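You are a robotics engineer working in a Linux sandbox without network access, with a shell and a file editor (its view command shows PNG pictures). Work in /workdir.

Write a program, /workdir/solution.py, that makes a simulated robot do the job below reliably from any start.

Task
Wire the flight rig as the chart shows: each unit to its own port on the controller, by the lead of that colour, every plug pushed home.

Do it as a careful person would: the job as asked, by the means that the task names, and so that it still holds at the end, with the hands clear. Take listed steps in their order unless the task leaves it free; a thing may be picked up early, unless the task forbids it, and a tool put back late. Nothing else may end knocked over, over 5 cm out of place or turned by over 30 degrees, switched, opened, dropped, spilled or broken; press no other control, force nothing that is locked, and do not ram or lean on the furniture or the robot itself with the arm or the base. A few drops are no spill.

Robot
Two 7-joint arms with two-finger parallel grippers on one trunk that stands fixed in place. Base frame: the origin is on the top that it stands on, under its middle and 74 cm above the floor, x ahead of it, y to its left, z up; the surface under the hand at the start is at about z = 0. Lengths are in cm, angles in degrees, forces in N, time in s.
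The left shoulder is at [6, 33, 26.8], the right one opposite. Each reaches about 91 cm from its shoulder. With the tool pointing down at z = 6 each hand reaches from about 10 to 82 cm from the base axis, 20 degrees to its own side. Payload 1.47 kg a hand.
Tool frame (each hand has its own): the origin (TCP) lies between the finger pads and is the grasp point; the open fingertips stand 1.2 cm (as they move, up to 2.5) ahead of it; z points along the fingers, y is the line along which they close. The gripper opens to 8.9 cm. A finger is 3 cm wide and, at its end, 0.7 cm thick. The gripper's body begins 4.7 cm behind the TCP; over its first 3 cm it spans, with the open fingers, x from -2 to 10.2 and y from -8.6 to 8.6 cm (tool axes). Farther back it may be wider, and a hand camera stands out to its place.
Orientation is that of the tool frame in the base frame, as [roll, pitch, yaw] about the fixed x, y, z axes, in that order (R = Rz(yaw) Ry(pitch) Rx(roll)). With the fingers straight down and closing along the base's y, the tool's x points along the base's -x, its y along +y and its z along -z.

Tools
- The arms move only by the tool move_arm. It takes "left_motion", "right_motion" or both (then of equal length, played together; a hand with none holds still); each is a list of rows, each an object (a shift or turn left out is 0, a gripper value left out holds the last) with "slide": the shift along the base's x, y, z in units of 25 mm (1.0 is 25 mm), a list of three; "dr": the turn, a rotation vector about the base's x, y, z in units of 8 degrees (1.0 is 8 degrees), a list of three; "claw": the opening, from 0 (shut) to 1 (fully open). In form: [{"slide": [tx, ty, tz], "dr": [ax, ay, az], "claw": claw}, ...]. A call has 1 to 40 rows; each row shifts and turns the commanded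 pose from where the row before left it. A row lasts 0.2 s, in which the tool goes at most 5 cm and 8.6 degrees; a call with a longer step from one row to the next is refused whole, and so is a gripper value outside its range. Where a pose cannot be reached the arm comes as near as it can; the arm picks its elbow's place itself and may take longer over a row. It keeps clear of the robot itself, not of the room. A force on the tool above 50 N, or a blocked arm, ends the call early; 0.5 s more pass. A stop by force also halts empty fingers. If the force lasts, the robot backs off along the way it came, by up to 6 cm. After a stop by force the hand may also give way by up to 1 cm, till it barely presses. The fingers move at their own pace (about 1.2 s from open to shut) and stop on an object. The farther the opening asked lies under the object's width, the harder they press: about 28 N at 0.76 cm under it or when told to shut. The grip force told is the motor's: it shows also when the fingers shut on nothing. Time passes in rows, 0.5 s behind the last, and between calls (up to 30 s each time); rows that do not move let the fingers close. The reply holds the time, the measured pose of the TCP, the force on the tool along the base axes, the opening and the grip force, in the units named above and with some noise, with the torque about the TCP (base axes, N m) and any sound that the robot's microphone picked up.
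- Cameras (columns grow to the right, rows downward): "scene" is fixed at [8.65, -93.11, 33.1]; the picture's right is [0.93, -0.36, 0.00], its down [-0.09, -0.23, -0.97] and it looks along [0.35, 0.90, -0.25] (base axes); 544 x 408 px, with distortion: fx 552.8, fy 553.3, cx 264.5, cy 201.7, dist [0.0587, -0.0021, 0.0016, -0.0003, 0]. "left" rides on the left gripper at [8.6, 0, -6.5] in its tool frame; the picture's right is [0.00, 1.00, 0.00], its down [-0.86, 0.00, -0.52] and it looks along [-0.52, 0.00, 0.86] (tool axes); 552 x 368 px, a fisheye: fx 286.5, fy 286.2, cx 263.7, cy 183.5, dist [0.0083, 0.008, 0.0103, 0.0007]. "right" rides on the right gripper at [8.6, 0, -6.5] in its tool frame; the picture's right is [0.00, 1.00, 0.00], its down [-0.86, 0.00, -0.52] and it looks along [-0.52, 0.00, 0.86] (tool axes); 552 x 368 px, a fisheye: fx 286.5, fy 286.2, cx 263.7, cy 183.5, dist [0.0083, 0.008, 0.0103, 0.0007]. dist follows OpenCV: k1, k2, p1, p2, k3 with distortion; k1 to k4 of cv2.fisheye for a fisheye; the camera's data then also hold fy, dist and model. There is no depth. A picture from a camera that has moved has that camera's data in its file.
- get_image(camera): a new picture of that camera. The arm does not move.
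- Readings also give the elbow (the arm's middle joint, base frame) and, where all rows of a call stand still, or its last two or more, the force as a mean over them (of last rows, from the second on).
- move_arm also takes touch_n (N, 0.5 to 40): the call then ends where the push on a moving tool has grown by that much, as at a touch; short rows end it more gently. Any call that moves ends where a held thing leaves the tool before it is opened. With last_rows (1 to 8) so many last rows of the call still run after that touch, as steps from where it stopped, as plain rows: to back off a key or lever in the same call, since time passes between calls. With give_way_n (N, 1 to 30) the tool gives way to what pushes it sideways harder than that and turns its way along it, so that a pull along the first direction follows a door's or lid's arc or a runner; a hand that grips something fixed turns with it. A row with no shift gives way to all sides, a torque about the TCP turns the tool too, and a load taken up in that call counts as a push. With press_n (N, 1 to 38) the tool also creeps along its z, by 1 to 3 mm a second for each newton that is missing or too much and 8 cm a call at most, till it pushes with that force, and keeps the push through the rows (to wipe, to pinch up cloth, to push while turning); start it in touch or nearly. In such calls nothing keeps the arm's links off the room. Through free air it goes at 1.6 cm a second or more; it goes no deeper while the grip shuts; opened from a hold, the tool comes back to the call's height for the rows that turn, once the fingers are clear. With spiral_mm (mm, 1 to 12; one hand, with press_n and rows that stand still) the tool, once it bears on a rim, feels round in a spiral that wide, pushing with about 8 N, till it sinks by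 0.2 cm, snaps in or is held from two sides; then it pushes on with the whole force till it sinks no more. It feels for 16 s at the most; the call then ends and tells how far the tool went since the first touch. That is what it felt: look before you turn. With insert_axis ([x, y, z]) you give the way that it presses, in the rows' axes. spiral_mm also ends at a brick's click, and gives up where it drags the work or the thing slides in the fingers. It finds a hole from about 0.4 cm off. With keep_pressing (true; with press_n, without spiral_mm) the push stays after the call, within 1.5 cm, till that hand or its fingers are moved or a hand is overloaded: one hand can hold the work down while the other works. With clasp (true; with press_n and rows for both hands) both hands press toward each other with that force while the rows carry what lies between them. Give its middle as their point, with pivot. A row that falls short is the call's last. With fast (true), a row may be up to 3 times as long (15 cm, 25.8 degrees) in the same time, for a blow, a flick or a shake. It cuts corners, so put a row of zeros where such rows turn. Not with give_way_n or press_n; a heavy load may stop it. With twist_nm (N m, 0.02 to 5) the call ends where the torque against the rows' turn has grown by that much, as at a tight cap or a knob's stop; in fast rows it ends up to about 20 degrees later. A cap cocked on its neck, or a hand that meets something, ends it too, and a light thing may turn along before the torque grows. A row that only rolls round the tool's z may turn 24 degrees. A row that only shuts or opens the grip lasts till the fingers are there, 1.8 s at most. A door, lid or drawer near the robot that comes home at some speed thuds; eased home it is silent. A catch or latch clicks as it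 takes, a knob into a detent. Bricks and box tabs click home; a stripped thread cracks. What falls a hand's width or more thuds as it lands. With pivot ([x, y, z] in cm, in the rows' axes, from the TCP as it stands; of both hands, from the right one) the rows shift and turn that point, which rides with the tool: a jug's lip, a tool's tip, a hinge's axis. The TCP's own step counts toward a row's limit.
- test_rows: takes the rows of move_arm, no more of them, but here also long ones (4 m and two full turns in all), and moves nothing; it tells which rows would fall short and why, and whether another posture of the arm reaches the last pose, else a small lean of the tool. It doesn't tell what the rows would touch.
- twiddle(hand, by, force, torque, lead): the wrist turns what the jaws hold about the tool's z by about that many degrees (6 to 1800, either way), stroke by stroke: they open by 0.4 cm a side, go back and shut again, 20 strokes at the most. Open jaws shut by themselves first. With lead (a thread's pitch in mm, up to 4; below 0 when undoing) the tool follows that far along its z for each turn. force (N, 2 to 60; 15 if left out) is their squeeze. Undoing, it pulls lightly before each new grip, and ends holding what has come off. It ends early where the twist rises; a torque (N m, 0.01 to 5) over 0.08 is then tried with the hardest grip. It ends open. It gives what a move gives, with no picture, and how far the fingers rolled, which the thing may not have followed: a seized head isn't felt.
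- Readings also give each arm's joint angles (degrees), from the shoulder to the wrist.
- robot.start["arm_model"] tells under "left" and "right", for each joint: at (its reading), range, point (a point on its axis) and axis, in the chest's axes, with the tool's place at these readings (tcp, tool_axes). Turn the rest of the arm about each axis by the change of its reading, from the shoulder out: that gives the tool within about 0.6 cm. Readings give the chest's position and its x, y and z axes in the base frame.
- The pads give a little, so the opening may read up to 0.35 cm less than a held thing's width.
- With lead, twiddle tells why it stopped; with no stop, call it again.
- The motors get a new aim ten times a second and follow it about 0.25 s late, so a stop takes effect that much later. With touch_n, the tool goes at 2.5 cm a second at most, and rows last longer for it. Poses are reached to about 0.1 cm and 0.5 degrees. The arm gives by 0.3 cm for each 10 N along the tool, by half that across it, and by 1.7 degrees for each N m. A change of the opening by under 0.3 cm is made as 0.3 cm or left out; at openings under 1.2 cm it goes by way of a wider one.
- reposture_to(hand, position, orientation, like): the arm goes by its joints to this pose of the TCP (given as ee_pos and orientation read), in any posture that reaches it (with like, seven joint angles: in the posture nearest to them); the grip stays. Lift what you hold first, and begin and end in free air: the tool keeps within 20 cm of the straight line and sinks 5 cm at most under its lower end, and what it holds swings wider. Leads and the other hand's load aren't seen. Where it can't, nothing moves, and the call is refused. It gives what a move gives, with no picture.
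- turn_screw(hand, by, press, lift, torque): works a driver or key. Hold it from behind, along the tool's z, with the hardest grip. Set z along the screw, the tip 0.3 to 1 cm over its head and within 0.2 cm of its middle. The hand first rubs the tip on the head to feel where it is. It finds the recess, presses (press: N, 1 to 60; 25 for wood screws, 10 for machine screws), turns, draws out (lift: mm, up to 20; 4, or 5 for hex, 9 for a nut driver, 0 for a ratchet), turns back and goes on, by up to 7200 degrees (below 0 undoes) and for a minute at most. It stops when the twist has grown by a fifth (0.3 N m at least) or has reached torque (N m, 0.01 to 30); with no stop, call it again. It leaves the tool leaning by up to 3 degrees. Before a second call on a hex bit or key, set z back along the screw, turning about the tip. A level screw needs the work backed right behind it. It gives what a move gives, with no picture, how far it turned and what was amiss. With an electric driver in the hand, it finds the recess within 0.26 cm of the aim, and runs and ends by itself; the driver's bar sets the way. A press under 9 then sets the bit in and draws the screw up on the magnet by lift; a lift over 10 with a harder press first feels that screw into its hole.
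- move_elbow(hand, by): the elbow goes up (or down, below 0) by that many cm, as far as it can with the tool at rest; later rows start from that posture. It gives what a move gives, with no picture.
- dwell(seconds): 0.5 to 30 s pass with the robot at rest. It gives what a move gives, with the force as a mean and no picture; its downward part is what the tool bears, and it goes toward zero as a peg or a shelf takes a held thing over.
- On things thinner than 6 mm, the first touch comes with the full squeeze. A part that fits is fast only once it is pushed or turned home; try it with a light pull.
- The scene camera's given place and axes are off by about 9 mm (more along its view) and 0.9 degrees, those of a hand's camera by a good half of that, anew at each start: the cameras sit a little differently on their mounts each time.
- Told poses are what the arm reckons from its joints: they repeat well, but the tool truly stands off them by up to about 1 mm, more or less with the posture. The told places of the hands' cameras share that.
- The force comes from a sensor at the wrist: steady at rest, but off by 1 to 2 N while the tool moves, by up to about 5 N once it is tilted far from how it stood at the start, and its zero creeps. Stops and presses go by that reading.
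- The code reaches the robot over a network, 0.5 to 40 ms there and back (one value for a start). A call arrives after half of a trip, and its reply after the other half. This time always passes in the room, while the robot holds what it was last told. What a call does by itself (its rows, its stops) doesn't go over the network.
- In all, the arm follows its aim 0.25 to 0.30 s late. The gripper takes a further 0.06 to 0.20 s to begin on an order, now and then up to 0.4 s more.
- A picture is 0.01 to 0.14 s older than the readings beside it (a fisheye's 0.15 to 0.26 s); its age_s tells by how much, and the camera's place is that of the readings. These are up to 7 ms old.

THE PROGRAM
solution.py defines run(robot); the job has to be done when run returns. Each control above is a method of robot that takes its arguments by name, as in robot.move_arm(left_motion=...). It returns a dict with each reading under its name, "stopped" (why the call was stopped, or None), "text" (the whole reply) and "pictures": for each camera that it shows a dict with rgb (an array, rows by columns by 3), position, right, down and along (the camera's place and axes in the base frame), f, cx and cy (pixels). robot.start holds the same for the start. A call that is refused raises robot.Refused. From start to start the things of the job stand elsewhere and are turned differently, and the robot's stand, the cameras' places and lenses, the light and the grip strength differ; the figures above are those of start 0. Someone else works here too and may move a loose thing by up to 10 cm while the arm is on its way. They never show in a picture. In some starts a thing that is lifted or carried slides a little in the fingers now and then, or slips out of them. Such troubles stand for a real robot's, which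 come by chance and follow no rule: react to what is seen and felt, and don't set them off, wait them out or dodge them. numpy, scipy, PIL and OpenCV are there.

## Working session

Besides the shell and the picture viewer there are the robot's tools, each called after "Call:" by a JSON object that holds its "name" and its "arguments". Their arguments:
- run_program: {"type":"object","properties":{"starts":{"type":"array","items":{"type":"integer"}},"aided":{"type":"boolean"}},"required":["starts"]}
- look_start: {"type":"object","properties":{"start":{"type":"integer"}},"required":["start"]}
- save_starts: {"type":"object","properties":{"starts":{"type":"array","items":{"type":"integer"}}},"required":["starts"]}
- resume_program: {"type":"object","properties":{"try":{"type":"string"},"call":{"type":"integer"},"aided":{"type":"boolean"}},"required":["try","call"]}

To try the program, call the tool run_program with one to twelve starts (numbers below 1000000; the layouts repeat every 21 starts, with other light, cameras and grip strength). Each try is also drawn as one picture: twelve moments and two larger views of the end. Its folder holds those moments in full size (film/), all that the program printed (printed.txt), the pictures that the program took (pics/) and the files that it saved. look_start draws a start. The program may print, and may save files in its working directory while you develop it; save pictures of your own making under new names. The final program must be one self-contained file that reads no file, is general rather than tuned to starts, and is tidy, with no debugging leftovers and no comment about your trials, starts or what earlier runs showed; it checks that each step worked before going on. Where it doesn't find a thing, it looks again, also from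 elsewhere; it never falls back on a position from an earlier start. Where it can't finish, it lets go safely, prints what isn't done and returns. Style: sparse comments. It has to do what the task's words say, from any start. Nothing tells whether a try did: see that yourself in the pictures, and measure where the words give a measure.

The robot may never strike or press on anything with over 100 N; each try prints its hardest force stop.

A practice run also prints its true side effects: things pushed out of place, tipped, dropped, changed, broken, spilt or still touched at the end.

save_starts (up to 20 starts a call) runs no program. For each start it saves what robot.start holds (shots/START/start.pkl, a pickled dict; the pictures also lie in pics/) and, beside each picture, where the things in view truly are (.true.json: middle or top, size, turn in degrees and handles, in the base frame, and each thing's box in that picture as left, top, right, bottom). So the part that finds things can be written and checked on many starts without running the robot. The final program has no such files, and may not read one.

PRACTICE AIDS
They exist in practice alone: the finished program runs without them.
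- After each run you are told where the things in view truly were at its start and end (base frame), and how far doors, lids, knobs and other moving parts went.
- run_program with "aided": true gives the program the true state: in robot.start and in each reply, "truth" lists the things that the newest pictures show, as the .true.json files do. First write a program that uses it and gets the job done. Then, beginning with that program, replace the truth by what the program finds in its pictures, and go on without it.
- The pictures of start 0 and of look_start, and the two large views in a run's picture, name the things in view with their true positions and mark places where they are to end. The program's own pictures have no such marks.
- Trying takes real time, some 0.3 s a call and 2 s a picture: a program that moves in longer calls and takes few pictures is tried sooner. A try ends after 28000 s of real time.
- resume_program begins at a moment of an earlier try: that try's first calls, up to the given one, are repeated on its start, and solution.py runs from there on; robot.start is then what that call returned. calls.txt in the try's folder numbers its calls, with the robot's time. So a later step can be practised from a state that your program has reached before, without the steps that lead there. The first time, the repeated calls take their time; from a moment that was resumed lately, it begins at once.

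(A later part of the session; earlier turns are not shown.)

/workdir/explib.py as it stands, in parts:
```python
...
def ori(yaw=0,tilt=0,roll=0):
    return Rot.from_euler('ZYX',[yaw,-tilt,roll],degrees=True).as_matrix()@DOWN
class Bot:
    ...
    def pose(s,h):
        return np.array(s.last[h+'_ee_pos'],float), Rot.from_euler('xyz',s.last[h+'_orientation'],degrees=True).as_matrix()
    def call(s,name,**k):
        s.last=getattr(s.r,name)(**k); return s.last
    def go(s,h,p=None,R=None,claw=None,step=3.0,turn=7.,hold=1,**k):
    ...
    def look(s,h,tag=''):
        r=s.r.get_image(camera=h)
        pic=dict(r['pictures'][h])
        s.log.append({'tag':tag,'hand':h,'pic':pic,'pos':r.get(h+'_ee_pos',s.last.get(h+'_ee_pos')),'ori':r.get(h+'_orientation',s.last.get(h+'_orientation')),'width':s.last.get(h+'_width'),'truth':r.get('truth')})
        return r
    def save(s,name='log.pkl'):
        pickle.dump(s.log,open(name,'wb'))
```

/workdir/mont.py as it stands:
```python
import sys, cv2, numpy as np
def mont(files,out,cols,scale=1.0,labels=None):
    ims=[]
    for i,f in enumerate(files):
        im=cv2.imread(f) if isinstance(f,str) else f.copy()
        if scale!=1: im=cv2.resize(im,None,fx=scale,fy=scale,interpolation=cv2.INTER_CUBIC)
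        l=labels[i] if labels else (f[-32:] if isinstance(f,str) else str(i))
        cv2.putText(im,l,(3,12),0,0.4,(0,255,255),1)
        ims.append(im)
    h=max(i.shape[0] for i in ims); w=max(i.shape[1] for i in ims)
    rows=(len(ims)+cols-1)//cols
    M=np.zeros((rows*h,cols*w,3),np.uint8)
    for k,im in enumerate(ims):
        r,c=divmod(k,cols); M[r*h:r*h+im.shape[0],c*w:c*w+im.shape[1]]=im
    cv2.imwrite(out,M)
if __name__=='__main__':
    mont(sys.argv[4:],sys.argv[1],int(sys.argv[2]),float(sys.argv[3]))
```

View /workdir/v/a.png

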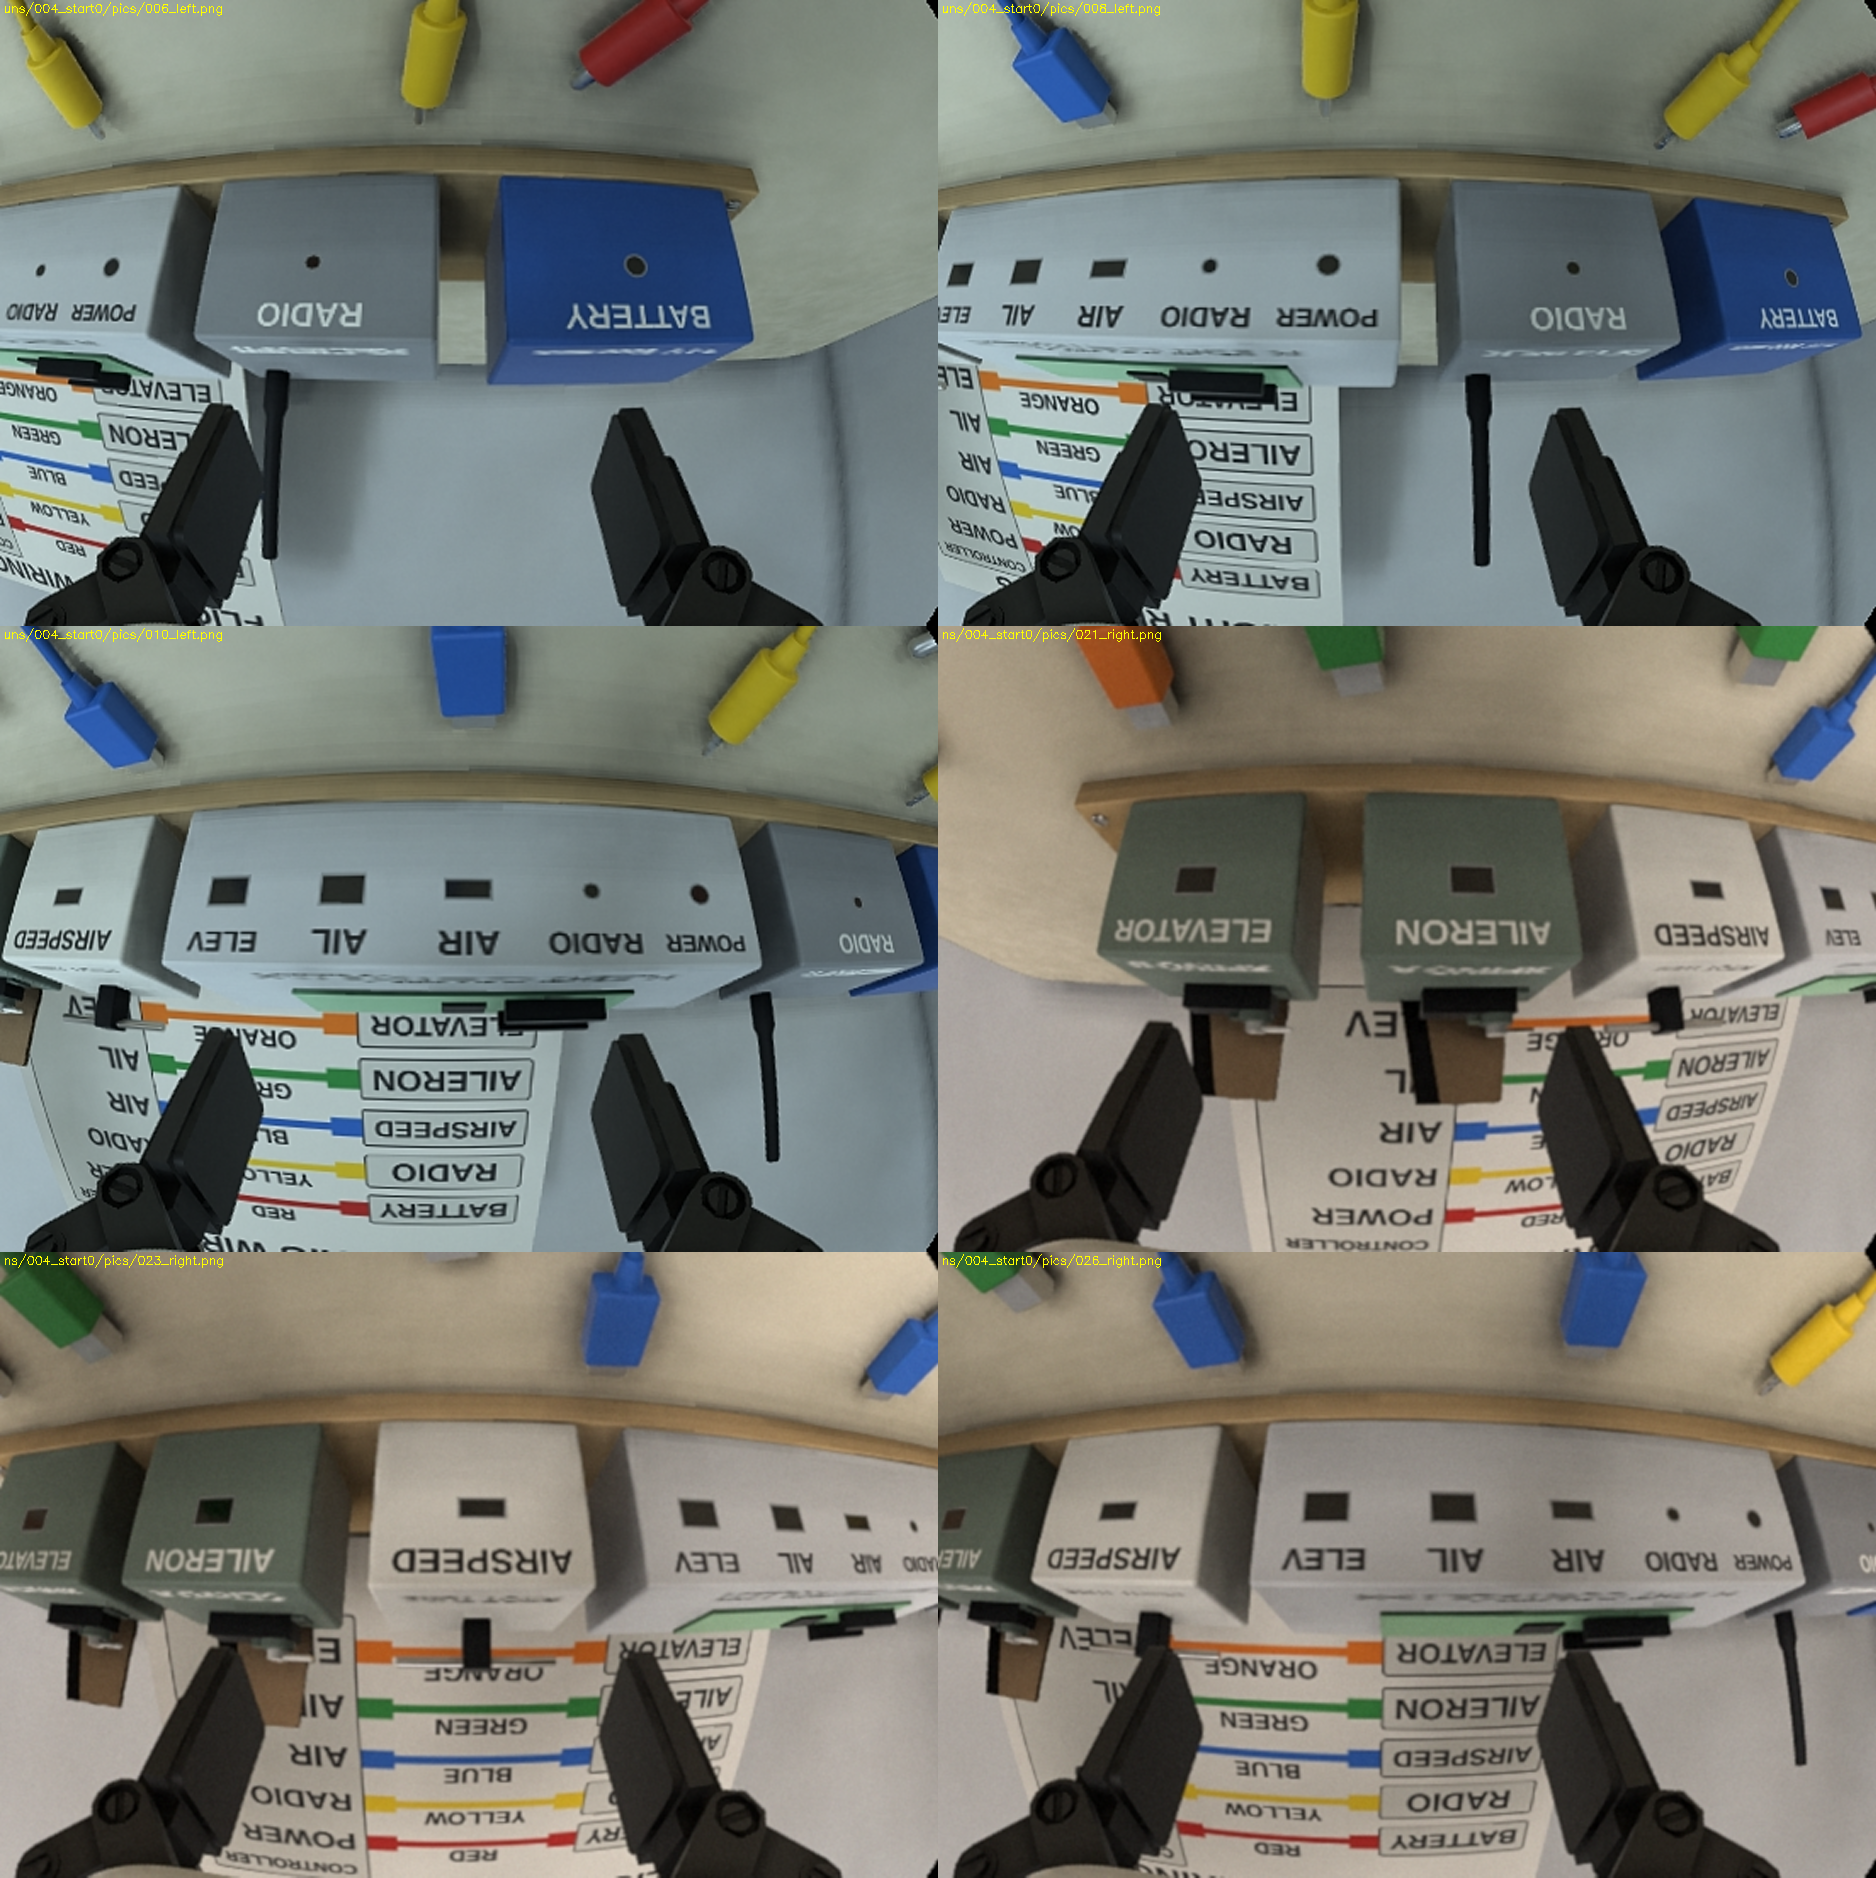

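```bash
cd /workdir; P=runs/004_start0/pics; python3 mont.py v/a.png 3 1.2 $P/003_left.png $P/013_left.png $P/015_left.png $P/017_left.png $P/028_right.png $P/030_right.png $P/033_right.png $P/035_right.png $P/037_right.png
```

```text
(no output)
```

View /workdir/v/a.png

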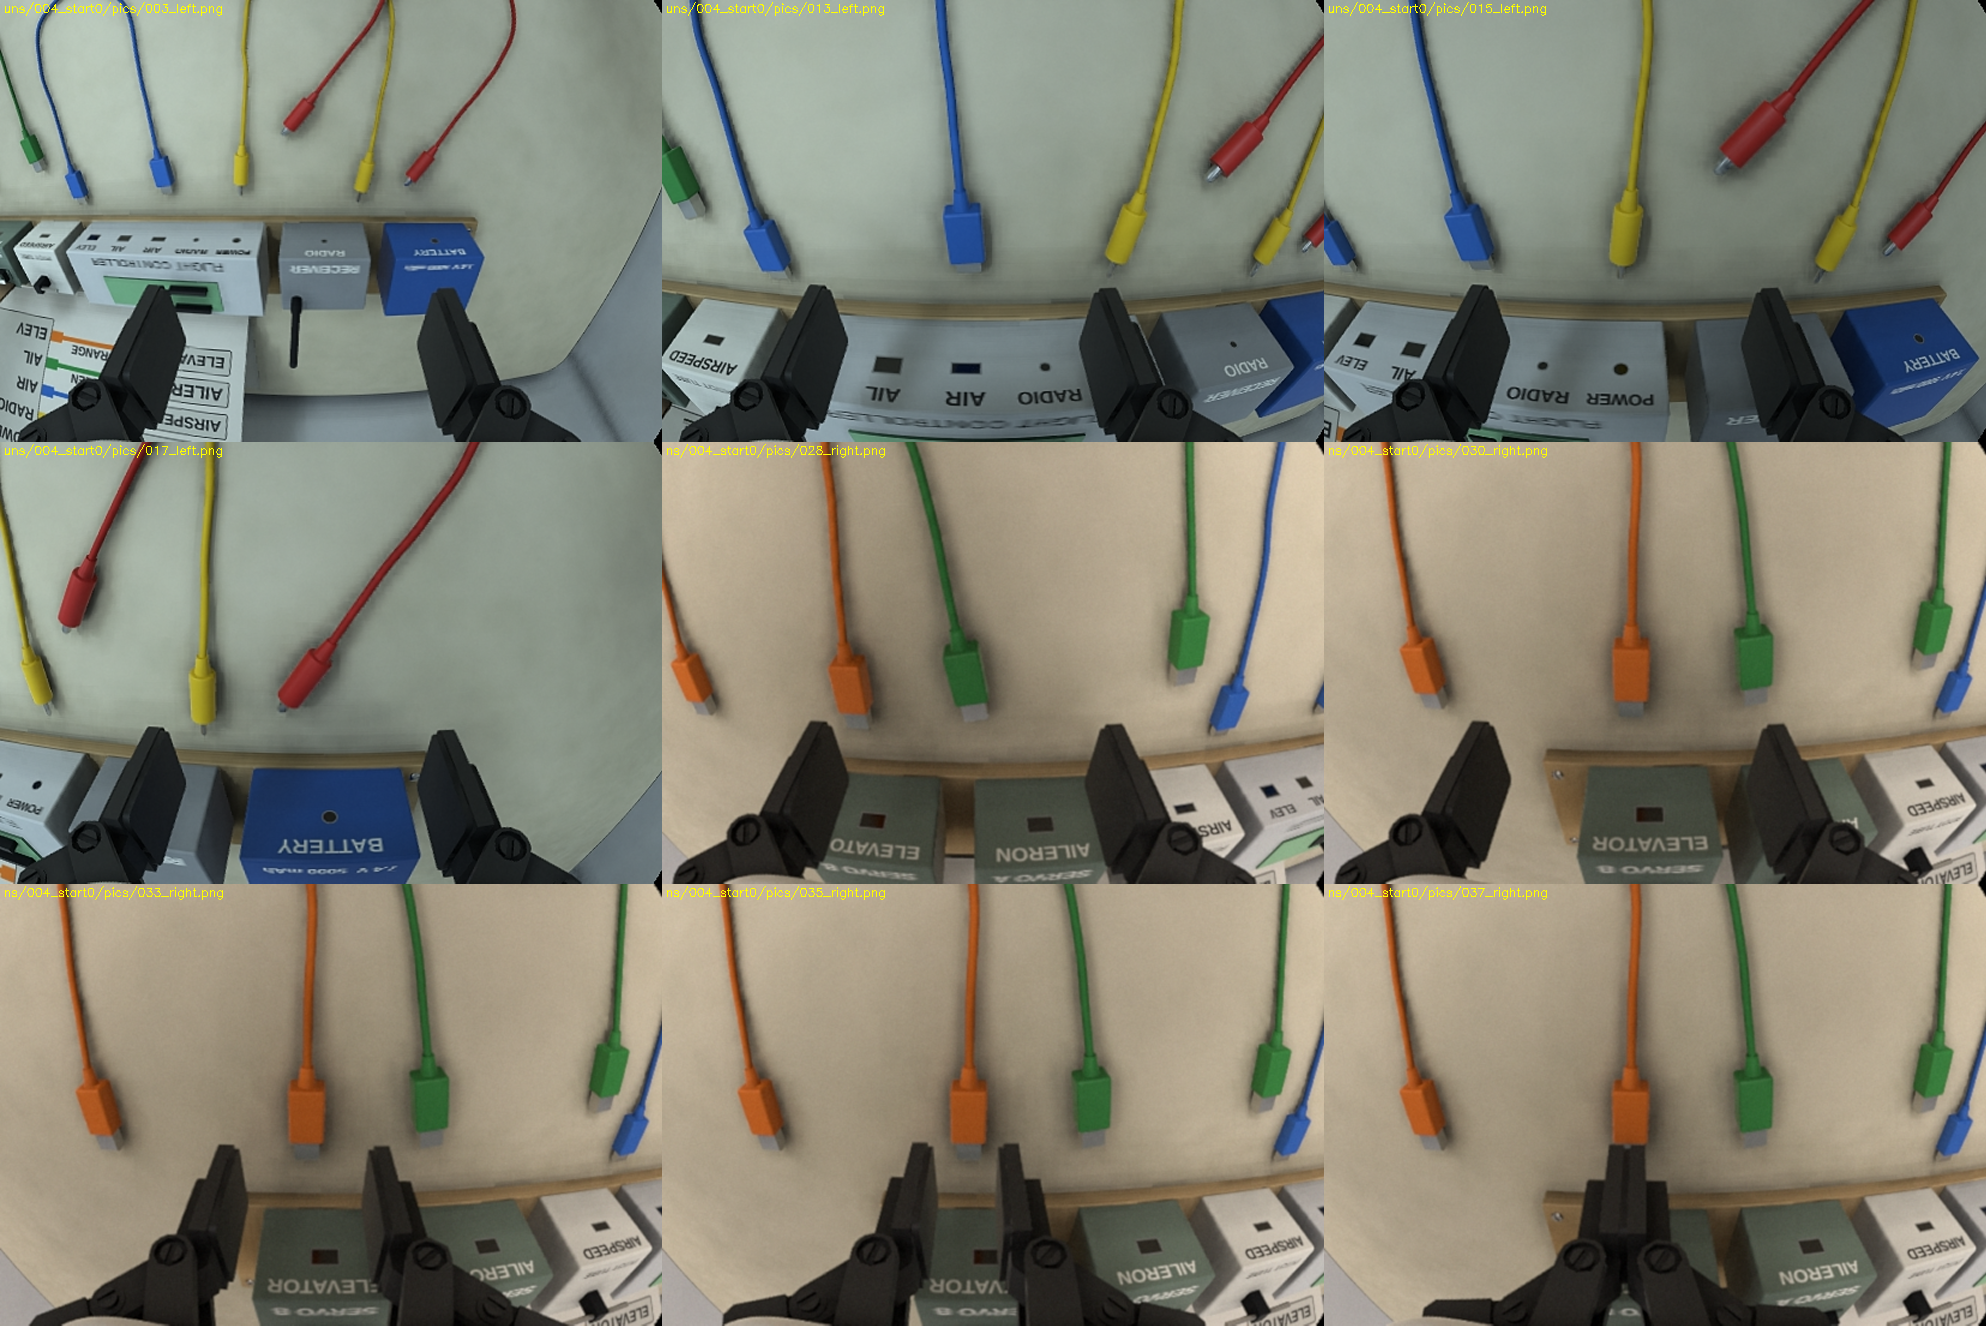

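View /workdir/runs/004_start0/film.png

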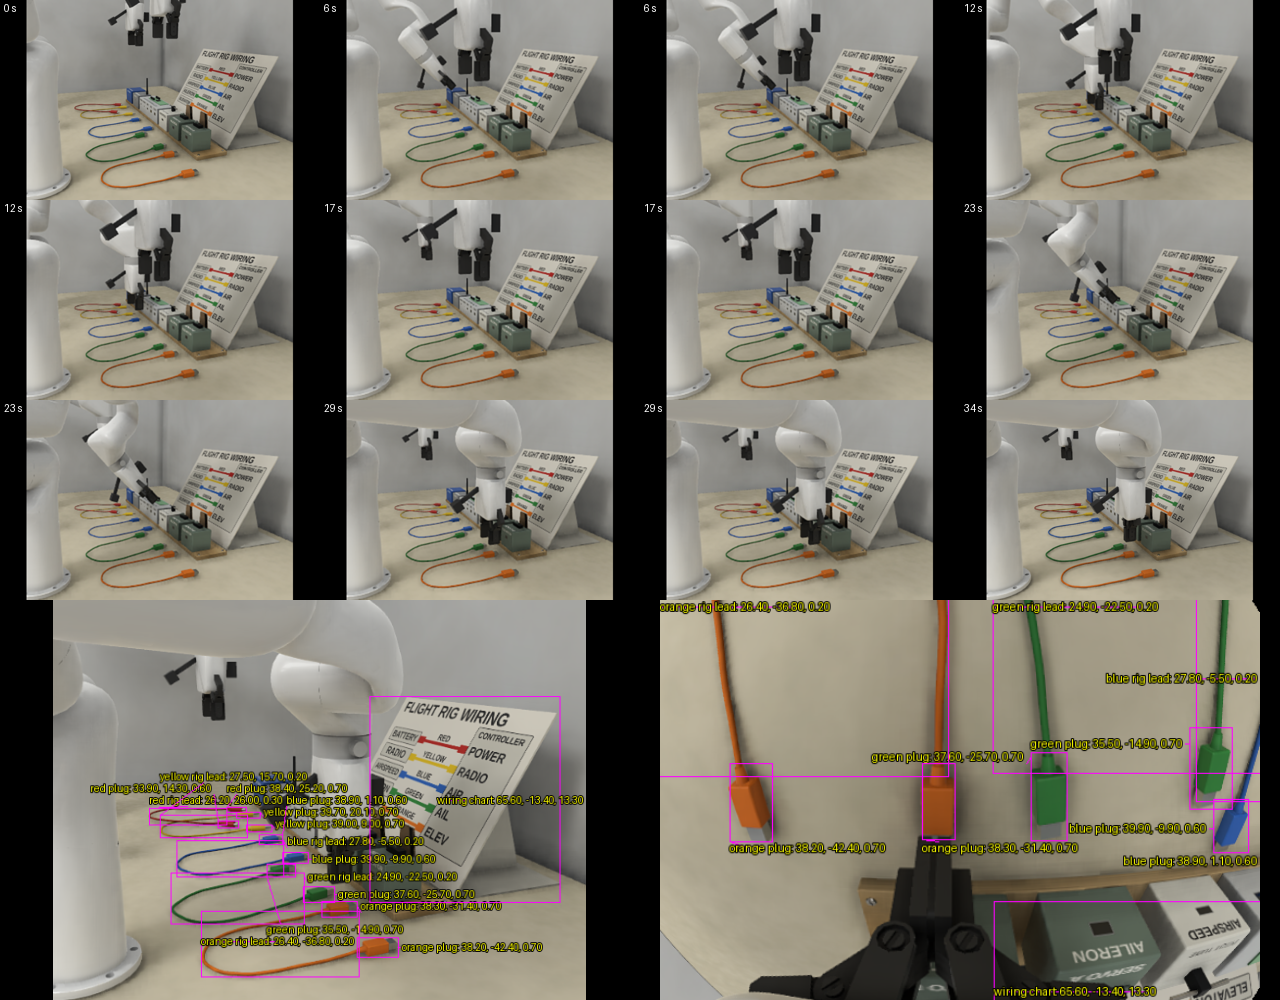

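```bash
cd /workdir; cat > geo.py <<'E'
import numpy as np, cv2, pickle
from scipy.spatial.transform import Rotation as Rot
from scipy.optimize import least_squares
def camR(p): 
    M=np.array([p['right'],p['down'],p['along']],float).T
    u,s,vt=np.linalg.svd(M); return u@vt
def proj(p,P,R=None,c=None):
    R=camR(p) if R is None else R; c=np.array(p['position']) if c is None else c
    q=(np.asarray(P,float)-c)@R
    r=np.hypot(q[...,0],q[...,1])+1e-12; t=np.arctan2(r,q[...,2]); k=p['dist']; t2=t*t
    d=t*(1+t2*(k[0]+t2*(k[1]+t2*(k[2]+t2*k[3]))))
    return np.stack([p['f']*d*q[...,0]/r+p['cx'],p['fy']*d*q[...,1]/r+p['cy']],-1)
def ray(p,uv,R=None):
    R=camR(p) if R is None else R
    uv=np.asarray(uv,float); x=(uv[...,0]-p['cx'])/p['f']; y=(uv[...,1]-p['cy'])/p['fy']; d=np.hypot(x,y)+1e-12; t=d.copy(); k=p['dist']
    for _ in range(8):
        t2=t*t; t=d/(1+t2*(k[0]+t2*(k[1]+t2*(k[2]+t2*k[3]))))
    s=np.sin(t)/d
    return np.stack([x*s,y*s,np.cos(t)],-1)@R.T
def tri(obs):
    A=np.zeros((3,3)); b=np.zeros(3)
    for p,uv in obs:
        d=ray(p,uv); M=np.eye(3)-np.outer(d,d); A+=M; b+=M@np.array(p['position'])
    return np.linalg.solve(A,b)
E
cat > t1.py <<'E'
from geo import *
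L=pickle.load(open('runs/004_start0/log.pkl','rb'))
for i,l in enumerate(L): print(i,l['tag'],l['hand'],l['pos'],l['ori'],l['pic']['position'],l['pic']['age_s'])
def f(i,x,y,ox,oy): return (L[i]['pic'],((x-ox+.5)/1.7-.5,(y-oy+.5)/1.7-.5))
S={'bat':[f(1,636,265,0,0),f(2,1791,277,938,0)],
'radio':[f(1,313,262,0,0),f(2,1573,268,938,0),f(3,858,902,0,626)],
'POWER':[f(1,111,267,0,0),f(2,1328,264,938,0),f(3,699,894,0,626)],
'RADIO':[f(1,40,270,0,0),f(2,1209,266,938,0),f(3,591,890,0,626)],
'AIR':[f(2,1108,269,938,0),f(3,468,888,0,626)],
'AIL':[f(2,1026,272,938,0),f(3,343,889,0,626)],
'ELEV':[f(2,960,275,938,0),f(3,229,891,0,626)],
'AIRr':[f(8,857,1522,0,1252),f(9,1572,1510,938,1252)],
'AILr':[f(8,787,1518,0,1252),f(9,1453,1507,938,1252)],
'ELEVr':[f(7,1832,898,938,626),f(8,698,1513,0,1252),f(9,1327,1507,938,1252)],
'air':[f(7,1707,889,938,626),f(8,481,1508,0,1252),f(9,1118,1510,938,1252)],
'ail':[f(7,1472,879,938,626),f(8,214,1511,0,1252)],
'elev':[f(7,1196,880,938,626),f(8,35,1519,0,1252)]}
for k,o in S.items():
    P=tri(o); print(k,P.round(2),[(proj(p,P)-uv).round(1) for p,uv in o])
E
python3 t1.py
```

```text
0 top left [35.9, 15.04, 22.0] [-180.0, 0.0, -180.0] [27.23 15.02 28.51] 0.186
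1 front left [42.1, 20.03, 11.0] [180.0, 39.9, -180.0] [31.28 19.99 10.47] 0.187
2 front left [41.9, 9.92, 11.02] [179.9, 39.9, -180.0] [31.07  9.91 10.48] 0.174
3 front left [42.09, 0.02, 11.0] [-179.9, 40.3, 179.8] [31.24  0.05 10.38] 0.168
4 plug left [38.97, 1.09, 7.03] [-179.8, -0.1, -179.9] [30.27  1.08 13.57] 0.17
5 plug left [39.0, 9.04, 6.94] [179.7, -0.1, -179.9] [30.31  8.96 13.49] 0.179
6 plug left [38.36, 25.18, 7.02] [180.0, 0.0, 179.9] [29.64 25.15 13.55] 0.157
7 front right [41.98, -24.93, 11.03] [-179.9, 40.2, -179.8] [ 31.18 -24.98  10.34] 0.236
8 front right [42.09, -14.99, 10.97] [179.9, 39.8, 179.9] [ 31.26 -15.    10.36] 0.246
9 front right [41.98, -5.05, 11.05] [179.9, 39.8, 179.9] [31.16 -5.05 10.46] 0.246
10 plug right [37.54, -25.67, 6.93] [-180.0, 0.0, -179.8] [ 28.89 -25.7   13.38] 0.26
11 plug right [38.34, -31.44, 7.03] [-180.0, 0.1, -179.9] [ 29.65 -31.47  13.46] 0.235
12 claw right [38.35, -31.42, 7.03] [-180.0, 0.0, -179.9] [ 29.66 -31.46  13.46] 0.26
13 claw right [38.35, -31.42, 7.02] [-180.0, 0.1, -179.9] [ 29.66 -31.46  13.46] 0.24
14 claw right [38.35, -31.42, 7.02] [-180.0, 0.1, -179.8] [ 29.66 -31.46  13.45] 0.254
bat [44.73 25.93  4.27] [array([-0. ,  0.5]), array([ 0. , -0.4])]
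radio [44.55 15.8   4.34] [array([0.3, 1.4]), array([-0.6, -0.1]), array([ 0.4, -1.1])]
POWER [44.4   8.08  4.34] [array([0.4, 1.3]), array([-0.8,  0.1]), array([ 0.5, -1.5])]
RADIO [44.33  4.29  4.34] [array([0.4, 1.3]), array([-0.7, -0.3]), array([ 0.4, -1.3])]
AIR [44.37  0.53  4.35] [array([0. , 0.3]), array([ 0. , -0.3])]
AIL [44.27 -3.2   4.39] [array([0. , 0.5]), array([-0. , -0.6])]
ELEV [44.16 -6.92  4.42] [array([0. , 0.5]), array([-0. , -0.6])]
AIRr [44.43  0.79  4.08] [array([ 0. , -0.2]), array([-0. ,  0.3])]
AILr [44.38 -3.07  4.08] [array([ 0. , -0.4]), array([-0. ,  0.5])]
ELEVr [44.28 -6.89  4.11] [array([-0.5, -0.4]), array([1. , 0.1]), array([-0.5,  0.3])]
air [ 44.21 -14.     4.09] [array([-0.7, -0.5]), array([ 1.4, -0.6]), array([-0.7,  1. ])]
ail [ 44.1  -22.45   4.11] [array([-0. ,  0.1]), array([-0. , -0.1])]
elev [ 44.11 -30.89   4.05] [array([-0. , -0.1]), array([0. , 0.1])]
```

```bash
cd /workdir; cat > t2.py <<'E'
from geo import *
from mont import mont
L=pickle.load(open('runs/004_start0/log.pkl','rb'))
def ortho(p,o,u,v,w,h,res):
    a,b=np.meshgrid((np.arange(int(w/res))-w/res/2+.5)*res,(np.arange(int(h/res))-h/res/2+.5)*res)
    P=np.array(o)+a[...,None]*np.array(u)+b[...,None]*np.array(v)
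    m=proj(p,P).astype(np.float32)
    im=cv2.remap(p['rgb'][...,::-1].copy(),m[...,0],m[...,1],cv2.INTER_CUBIC)
    for k in np.arange(-int(h/2),int(h/2)+.1,.5):
        y=int(h/res/2+k/res); cv2.line(im,(0,y),(20 if k%1==0 else 10,y),(0,0,0),1)
    for k in np.arange(-int(w/2),int(w/2)+.1,.5):
        y=int(w/res/2+k/res); cv2.line(im,(y,0),(y,20 if k%1==0 else 10),(0,0,0),1)
    return im
ims=[]
for i,c,yaw in [(4,(38.9,1.1,.55),5),(5,(39,9,.65),-7),(5,(33.9,14.3,.65),-38),(10,(37.6,-25.7,.65),11),(10,(35.5,-14.9,.65),11),(11,(38.3,-31.4,.65),-1)]:
    a=np.radians(yaw); ims.append(ortho(L[i]['pic'],c,(np.sin(a),-np.cos(a),0),(-np.cos(a),-np.sin(a),0),4,9,0.0125))
mont(ims,'v/a.png',6)
ims=[ortho(L[3]['pic'],(44.3,.6,4.2),(0.012,-1,0),(0,0,-1),22,6,0.0125),ortho(L[1]['pic'],(44.6,20,4.2),(-0.012,-1,0),(0,0,-1),22,6,0.0125),ortho(L[7]['pic'],(44.1,-23,4.2),(-0.012,-1,0),(0,0,-1),22,6,0.0125)]
mont(ims,'v/b.png',1)
E
python3 t2.py
```

```text
(no output)
```

View /workdir/v/a.png

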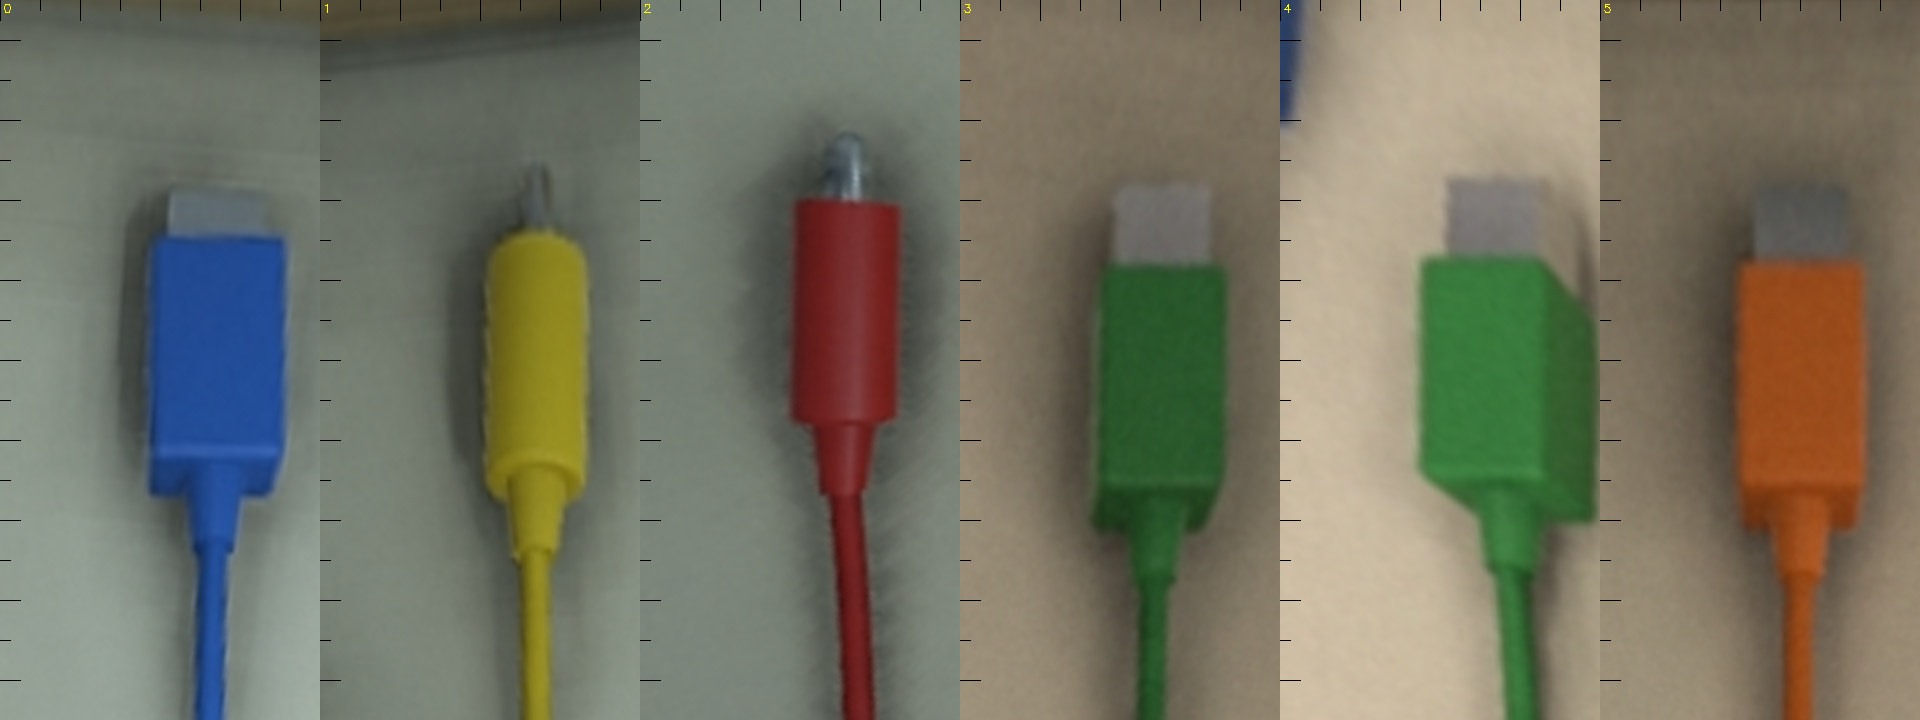

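View /workdir/v/b.png

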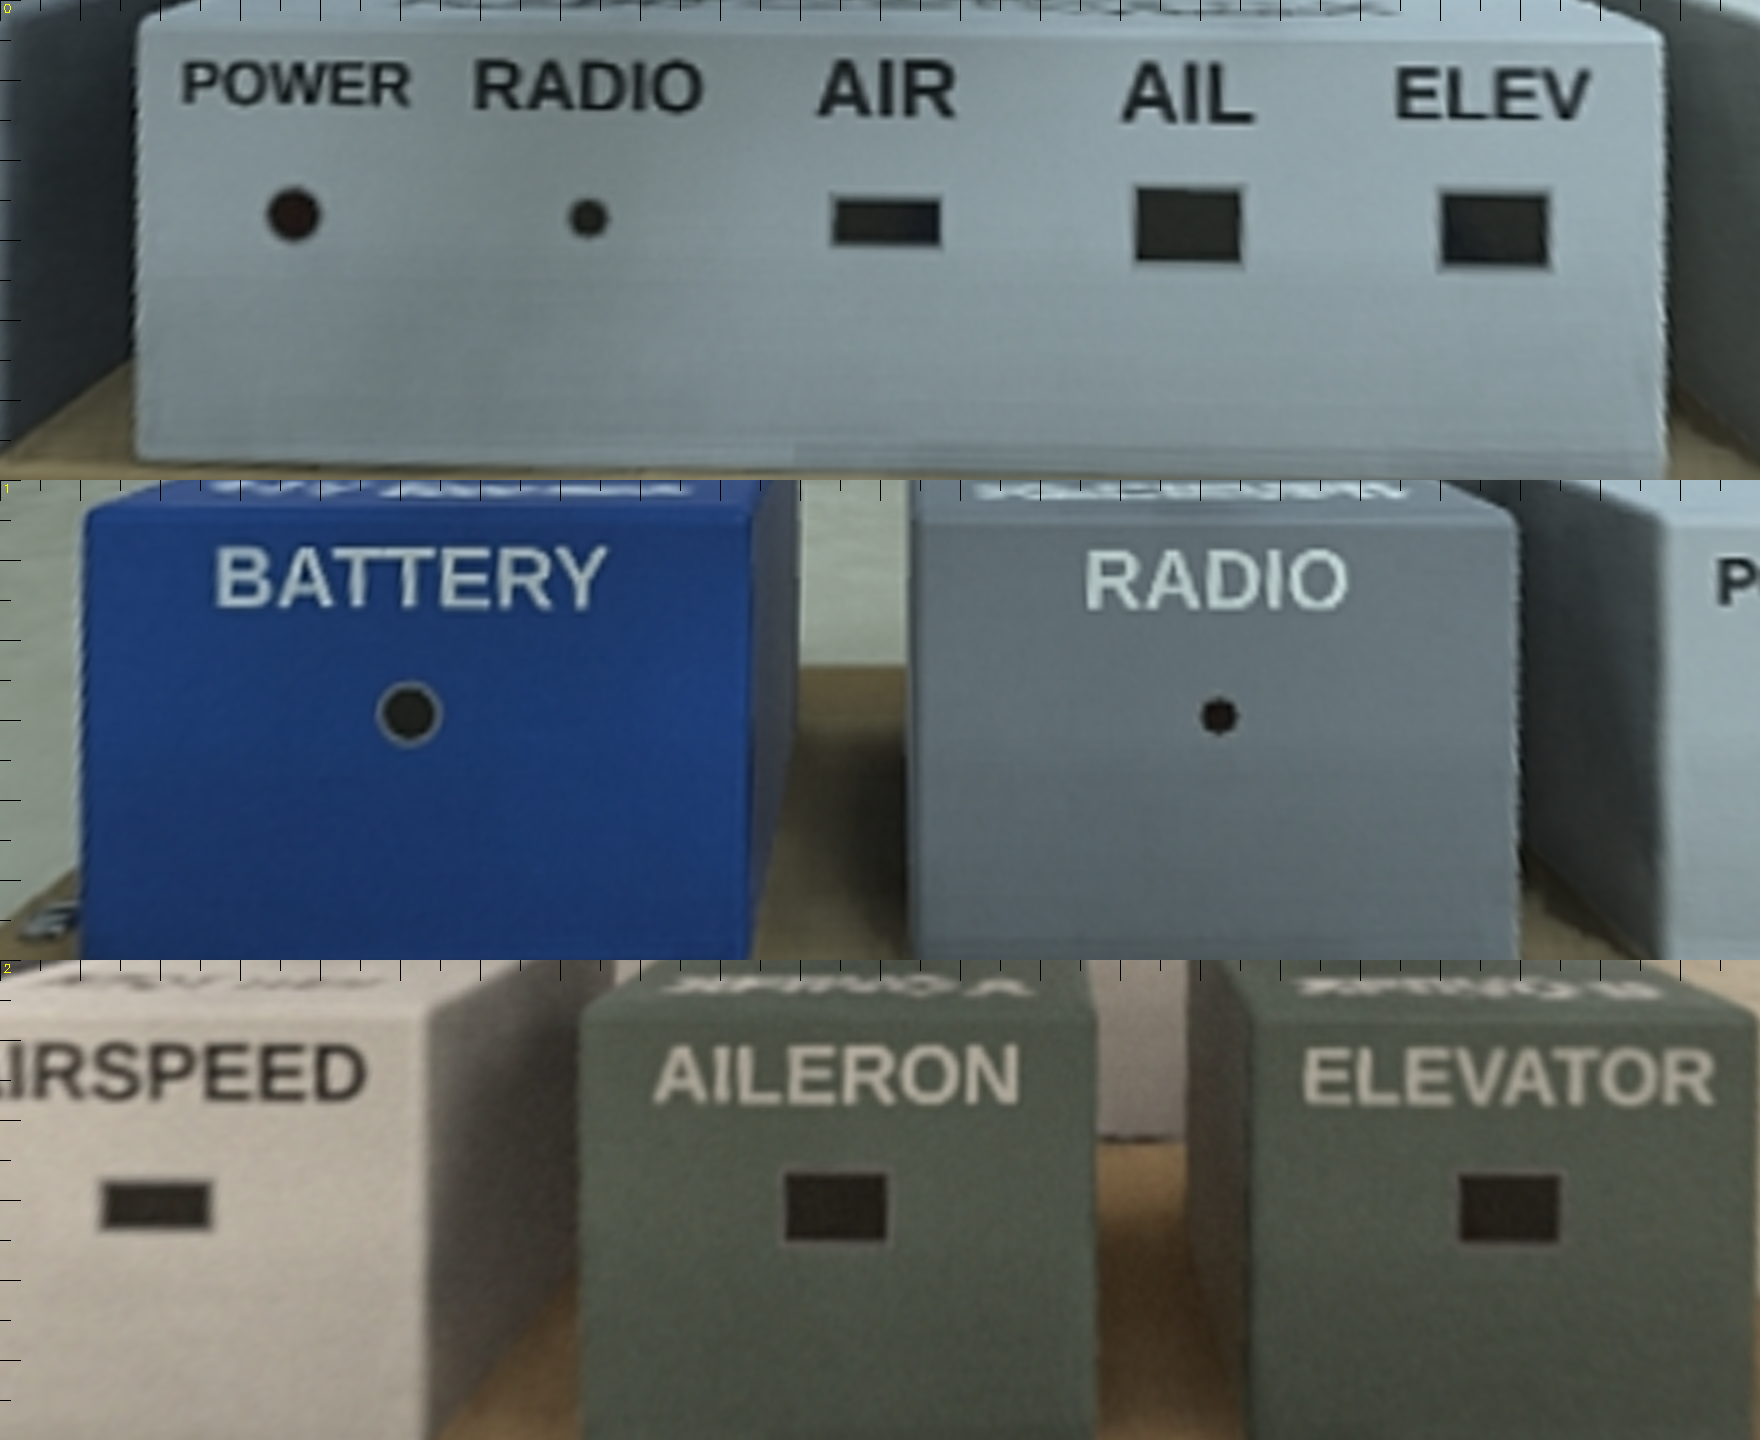

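```bash
cd /workdir; cat > e2.py <<'E'
def show(r,h,tag=''):
    print(tag,r['clock'],r[h+'_ee_pos'],r[h+'_orientation'],'F',r[h+'_contact_force'],'M',r[h+'_moment'],'w',r[h+'_width'],r[h+'_grip_force'],r['stopped'],[l for l in r['text'].split('\n') if l.split(':')[0] not in r or 'sound' in l or 'hear' in l])
def plugs(r,col):
    return [(t['centre'],t['yaw'],t['tilt']) for t in r['truth'] if t['name']==col+' plug']
def run(robot):
    b=Bot(robot); h='left'
    b.go('right',[30,-40,25],ori())
    b.go(h,[33,5,10],ori(),claw=0.2)
    b.go(h,[33,5,3.2],hold=3); show(b.last,h)
    r=b.go(h,[33,5,1.8],step=0.1,touch_n=3); show(r,h,'touch')
    r=b.call('dwell',seconds=0.5); show(r,h)
    c=np.array([38.9,1.1,0]); yaw=5; a=np.radians(yaw); u=np.array([np.cos(a),np.sin(a),0])
    g=c+u*(2.3-0.9-1.9)
    b.go(h,[33,5,7],claw=0.32)
    b.go(h,g+[0,0,7],ori(yaw)); 
    r=b.go(h,g+[0,0,2.65],step=1,hold=2); show(r,h)
    r=b.look(h,'pre'); print(plugs(r,'blue'))
    r=b.go(h,claw=0,hold=3); show(r,h,'grip')
    r=b.look(h,'grip'); print(plugs(r,'blue'))
    r=b.go(h,g+[0,0,6.3],step=1); show(r,h,'lift')
    r=b.look(h,'lift'); print(plugs(r,'blue'))
    S=np.array([44.36,0.65,4.2]); yaw=-0.8; a=np.radians(yaw); u=np.array([np.cos(a),np.sin(a),0])
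    T=S+[0,0,2.1]-u*2.8
    r=b.go(h,T-u*1.0,ori(yaw),step=1,hold=2); show(r,h)
    r=b.go(h,T-u*0.5,ori(yaw),step=1,hold=2); show(r,h)
    r=b.look(h,'before'); print(plugs(r,'blue'))
    for k in range(22):
        r=b.call('move_arm',left_motion=[{'slide':list(u*0.1/2.5)},{'slide':[0,0,0]},{'slide':[0,0,0]}]); show(r,h,k)
        if r[h+'_contact_force'][0]<-28 or r[h+'_contact_force'][0]>28: break
    r=b.look(h,'after'); print(plugs(r,'blue'))
    r=b.go(h,claw=0.3,hold=4); show(r,h)
    r=b.go(h,b.pose(h)[0]+[-1,0,5]); show(r,h)
    r=b.look(h,'end'); print(plugs(r,'blue'))
    b.save()
E
cat explib.py e2.py > solution.py
```

```text
(no output)
```

Call:
{"name": "run_program", "arguments": {"starts": [0], "aided": true}}

```text
start 0: the program ran to its end; ended at 44 s after 38 calls; force stops 0; side effects: none; picture: runs/005_start0/film.png
truly, at the start (base frame, cm): red rig lead middle [26.2, 26.0, 0.3]; red plug middle [38.4, 25.2, 0.7], turned -123.0 degrees; red plug middle [33.9, 14.3, 0.6], turned -128.0 degrees; yellow rig lead middle [27.5, 15.7, 0.2]; yellow plug middle [39.7, 20.1, 0.7], turned -99.0 degrees; yellow plug middle [39.0, 9.0, 0.7], turned -97.0 degrees; blue rig lead middle [27.8, -5.5, 0.2]; blue plug middle [39.9, -9.9, 0.6], turned -85.0 degrees; blue plug middle [38.9, 1.1, 0.6], turned -85.0 degrees; green rig lead middle [24.9, -22.5, 0.2]; green plug middle [37.6, -25.7, 0.7], turned -79.0 degrees; green plug middle [35.5, -14.9, 0.7], turned -79.0 degrees; orange rig lead middle [26.4, -36.8, 0.2]; orange plug middle [38.2, -42.4, 0.7], turned -91.0 degrees; orange plug middle [38.3, -31.4, 0.7], turned -91.0 degrees; wiring chart middle [65.6, -13.4, 13.3], turned -92.0 degrees
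truly, at the end (base frame, cm): red rig lead middle [26.2, 26.0, 0.3]; red plug middle [38.4, 25.2, 0.7], turned -123.0 degrees; red plug middle [33.9, 14.3, 0.6], turned -128.0 degrees; yellow rig lead middle [27.5, 15.7, 0.2]; yellow plug middle [39.7, 20.1, 0.7], turned -99.0 degrees; yellow plug middle [39.0, 9.0, 0.7], turned -97.0 degrees; blue rig lead middle [29.1, -4.7, 0.2]; blue plug middle [39.9, -9.9, 0.6], turned -85.0 degrees; blue plug middle [41.7, 0.2, 0.6], turned -91.0 degrees; green rig lead middle [24.9, -22.5, 0.2]; green plug middle [37.6, -25.7, 0.7], turned -79.0 degrees; green plug middle [35.5, -14.9, 0.7], turned -79.0 degrees; orange rig lead middle [26.4, -36.8, 0.2]; orange plug middle [38.2, -42.4, 0.7], turned -91.0 degrees; orange plug middle [38.3, -31.4, 0.7], turned -91.0 degrees; wiring chart middle [65.6, -13.4, 13.3], turned -92.0 degrees
, 0.0, 0.0] w 1.72 28.1 None []
 20.4 [41.01, 0.72, 6.18] [179.9, 0.2, 179.0] F [-0.1, -0.1, 0.0] M [0.01, -0.02, 0.0] w 1.72 28.0 None []
[([39.9, -9.9, 0.6], -85.0, 90), ([41.5, 0.7, 4.1], -91.0, 90)]
0 21.6 [41.12, 0.68, 6.18] [179.9, 0.2, 179.0] F [-0.1, 0.0, 0.0] M [0.01, -0.03, 0.0] w 1.72 27.8 None []
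1 22.7 [41.22, 0.73, 6.18] [-180.0, 0.1, 179.0] F [-1.9, -0.4, 0.1] M [-0.01, 0.02, 0.0] w 1.72 27.8 None []
2 23.8 [41.23, 0.71, 6.2] [179.8, -0.2, 179.1] F [-3.4, 0.5, 0.9] M [0.03, 0.03, 0.03] w 1.72 27.8 None []
3 25.0 [41.24, 0.71, 6.18] [179.8, -0.3, 179.0] F [-5.6, 0.2, 1.6] M [0.04, 0.05, 0.03] w 1.72 27.8 None []
4 26.1 [41.24, 0.69, 6.15] [179.8, -0.4, 179.0] F [-7.1, 0.6, 2.1] M [0.05, 0.07, 0.05] w 1.72 28.0 None []
5 27.2 [41.24, 0.69, 6.15] [179.7, -0.5, 178.8] F [-8.7, 0.0, 1.6] M [0.03, 0.1, 0.05] w 1.72 27.4 None []
6 28.4 [41.25, 0.69, 6.15] [179.7, -0.6, 178.9] F [-10.4, 0.7, 2.4] M [0.05, 0.12, 0.07] w 1.72 27.9 None []
7 29.5 [41.25, 0.68, 6.14] [179.6, -0.7, 178.9] F [-12.3, 1.5, 3.2] M [0.07, 0.12, 0.1] w 1.72 27.7 None []
8 30.7 [41.26, 0.68, 6.14] [179.5, -0.8, 178.8] F [-14.5, 1.4, 3.9] M [0.05, 0.16, 0.11] w 1.68 27.9 None []
9 31.8 [41.25, 0.65, 6.14] [179.5, -0.9, 178.8] F [-16.2, 2.1, 4.6] M [0.08, 0.18, 0.14] w 1.68 27.5 None []
10 33.0 [41.26, 0.64, 6.12] [179.5, -1.0, 178.7] F [-18.6, 2.0, 5.4] M [0.08, 0.21, 0.15] w 1.68 28.1 None []
11 34.1 [41.26, 0.64, 6.11] [179.5, -1.0, 178.7] F [-18.4, 1.8, 5.2] M [0.08, 0.22, 0.14] w 1.68 28.0 None []
12 35.2 [41.29, 0.65, 6.05] [179.5, -1.2, 178.6] F [-20.2, 1.4, 4.5] M [0.06, 0.27, 0.14] w 1.68 28.1 None []
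13 36.4 [41.29, 0.64, 6.04] [179.4, -1.3, 178.6] F [-22.2, 2.2, 5.3] M [0.08, 0.28, 0.17] w 1.68 28.1 None []
14 37.5 [41.3, 0.62, 6.03] [179.3, -1.4, 178.7] F [-24.0, 3.2, 6.5] M [0.11, 0.3, 0.21] w 1.72 28.3 None []
15 38.6 [41.3, 0.62, 6.02] [179.3, -1.5, 178.6] F [-26.1, 3.0, 7.1] M [0.1, 0.33, 0.22] w 1.72 27.8 None []
16 39.8 [41.29, 0.58, 5.99] [179.2, -1.6, 178.6] F [-27.7, 3.7, 8.0] M [0.12, 0.34, 0.24] w 1.72 27.5 None []
17 40.9 [41.33, 0.58, 5.95] [179.2, -1.7, 178.6] F [-29.0, 3.1, 8.1] M [0.1, 0.36, 0.23] w 1.72 27.8 None []
[([39.9, -9.9, 0.6], -85.0, 90), ([41.7, 0.6, 3.9], -91.0, 89)]
 43.3 [41.32, 0.61, 5.95] [179.2, -1.8, 178.6] F [0.0, 0.0, 0.2] M [0.01, -0.01, 0.0] w 2.67 0.0 None []
 44.5 [41.86, 0.67, 11.23] [179.8, 0.0, 179.1] F [0.0, -0.1, 0.2] M [0.02, -0.01, -0.01] w 2.67 0.1 None []
[([39.9, -9.9, 0.6], -85.0, 90), ([41.7, 0.2, 0.6], -91.0, 90)]
```

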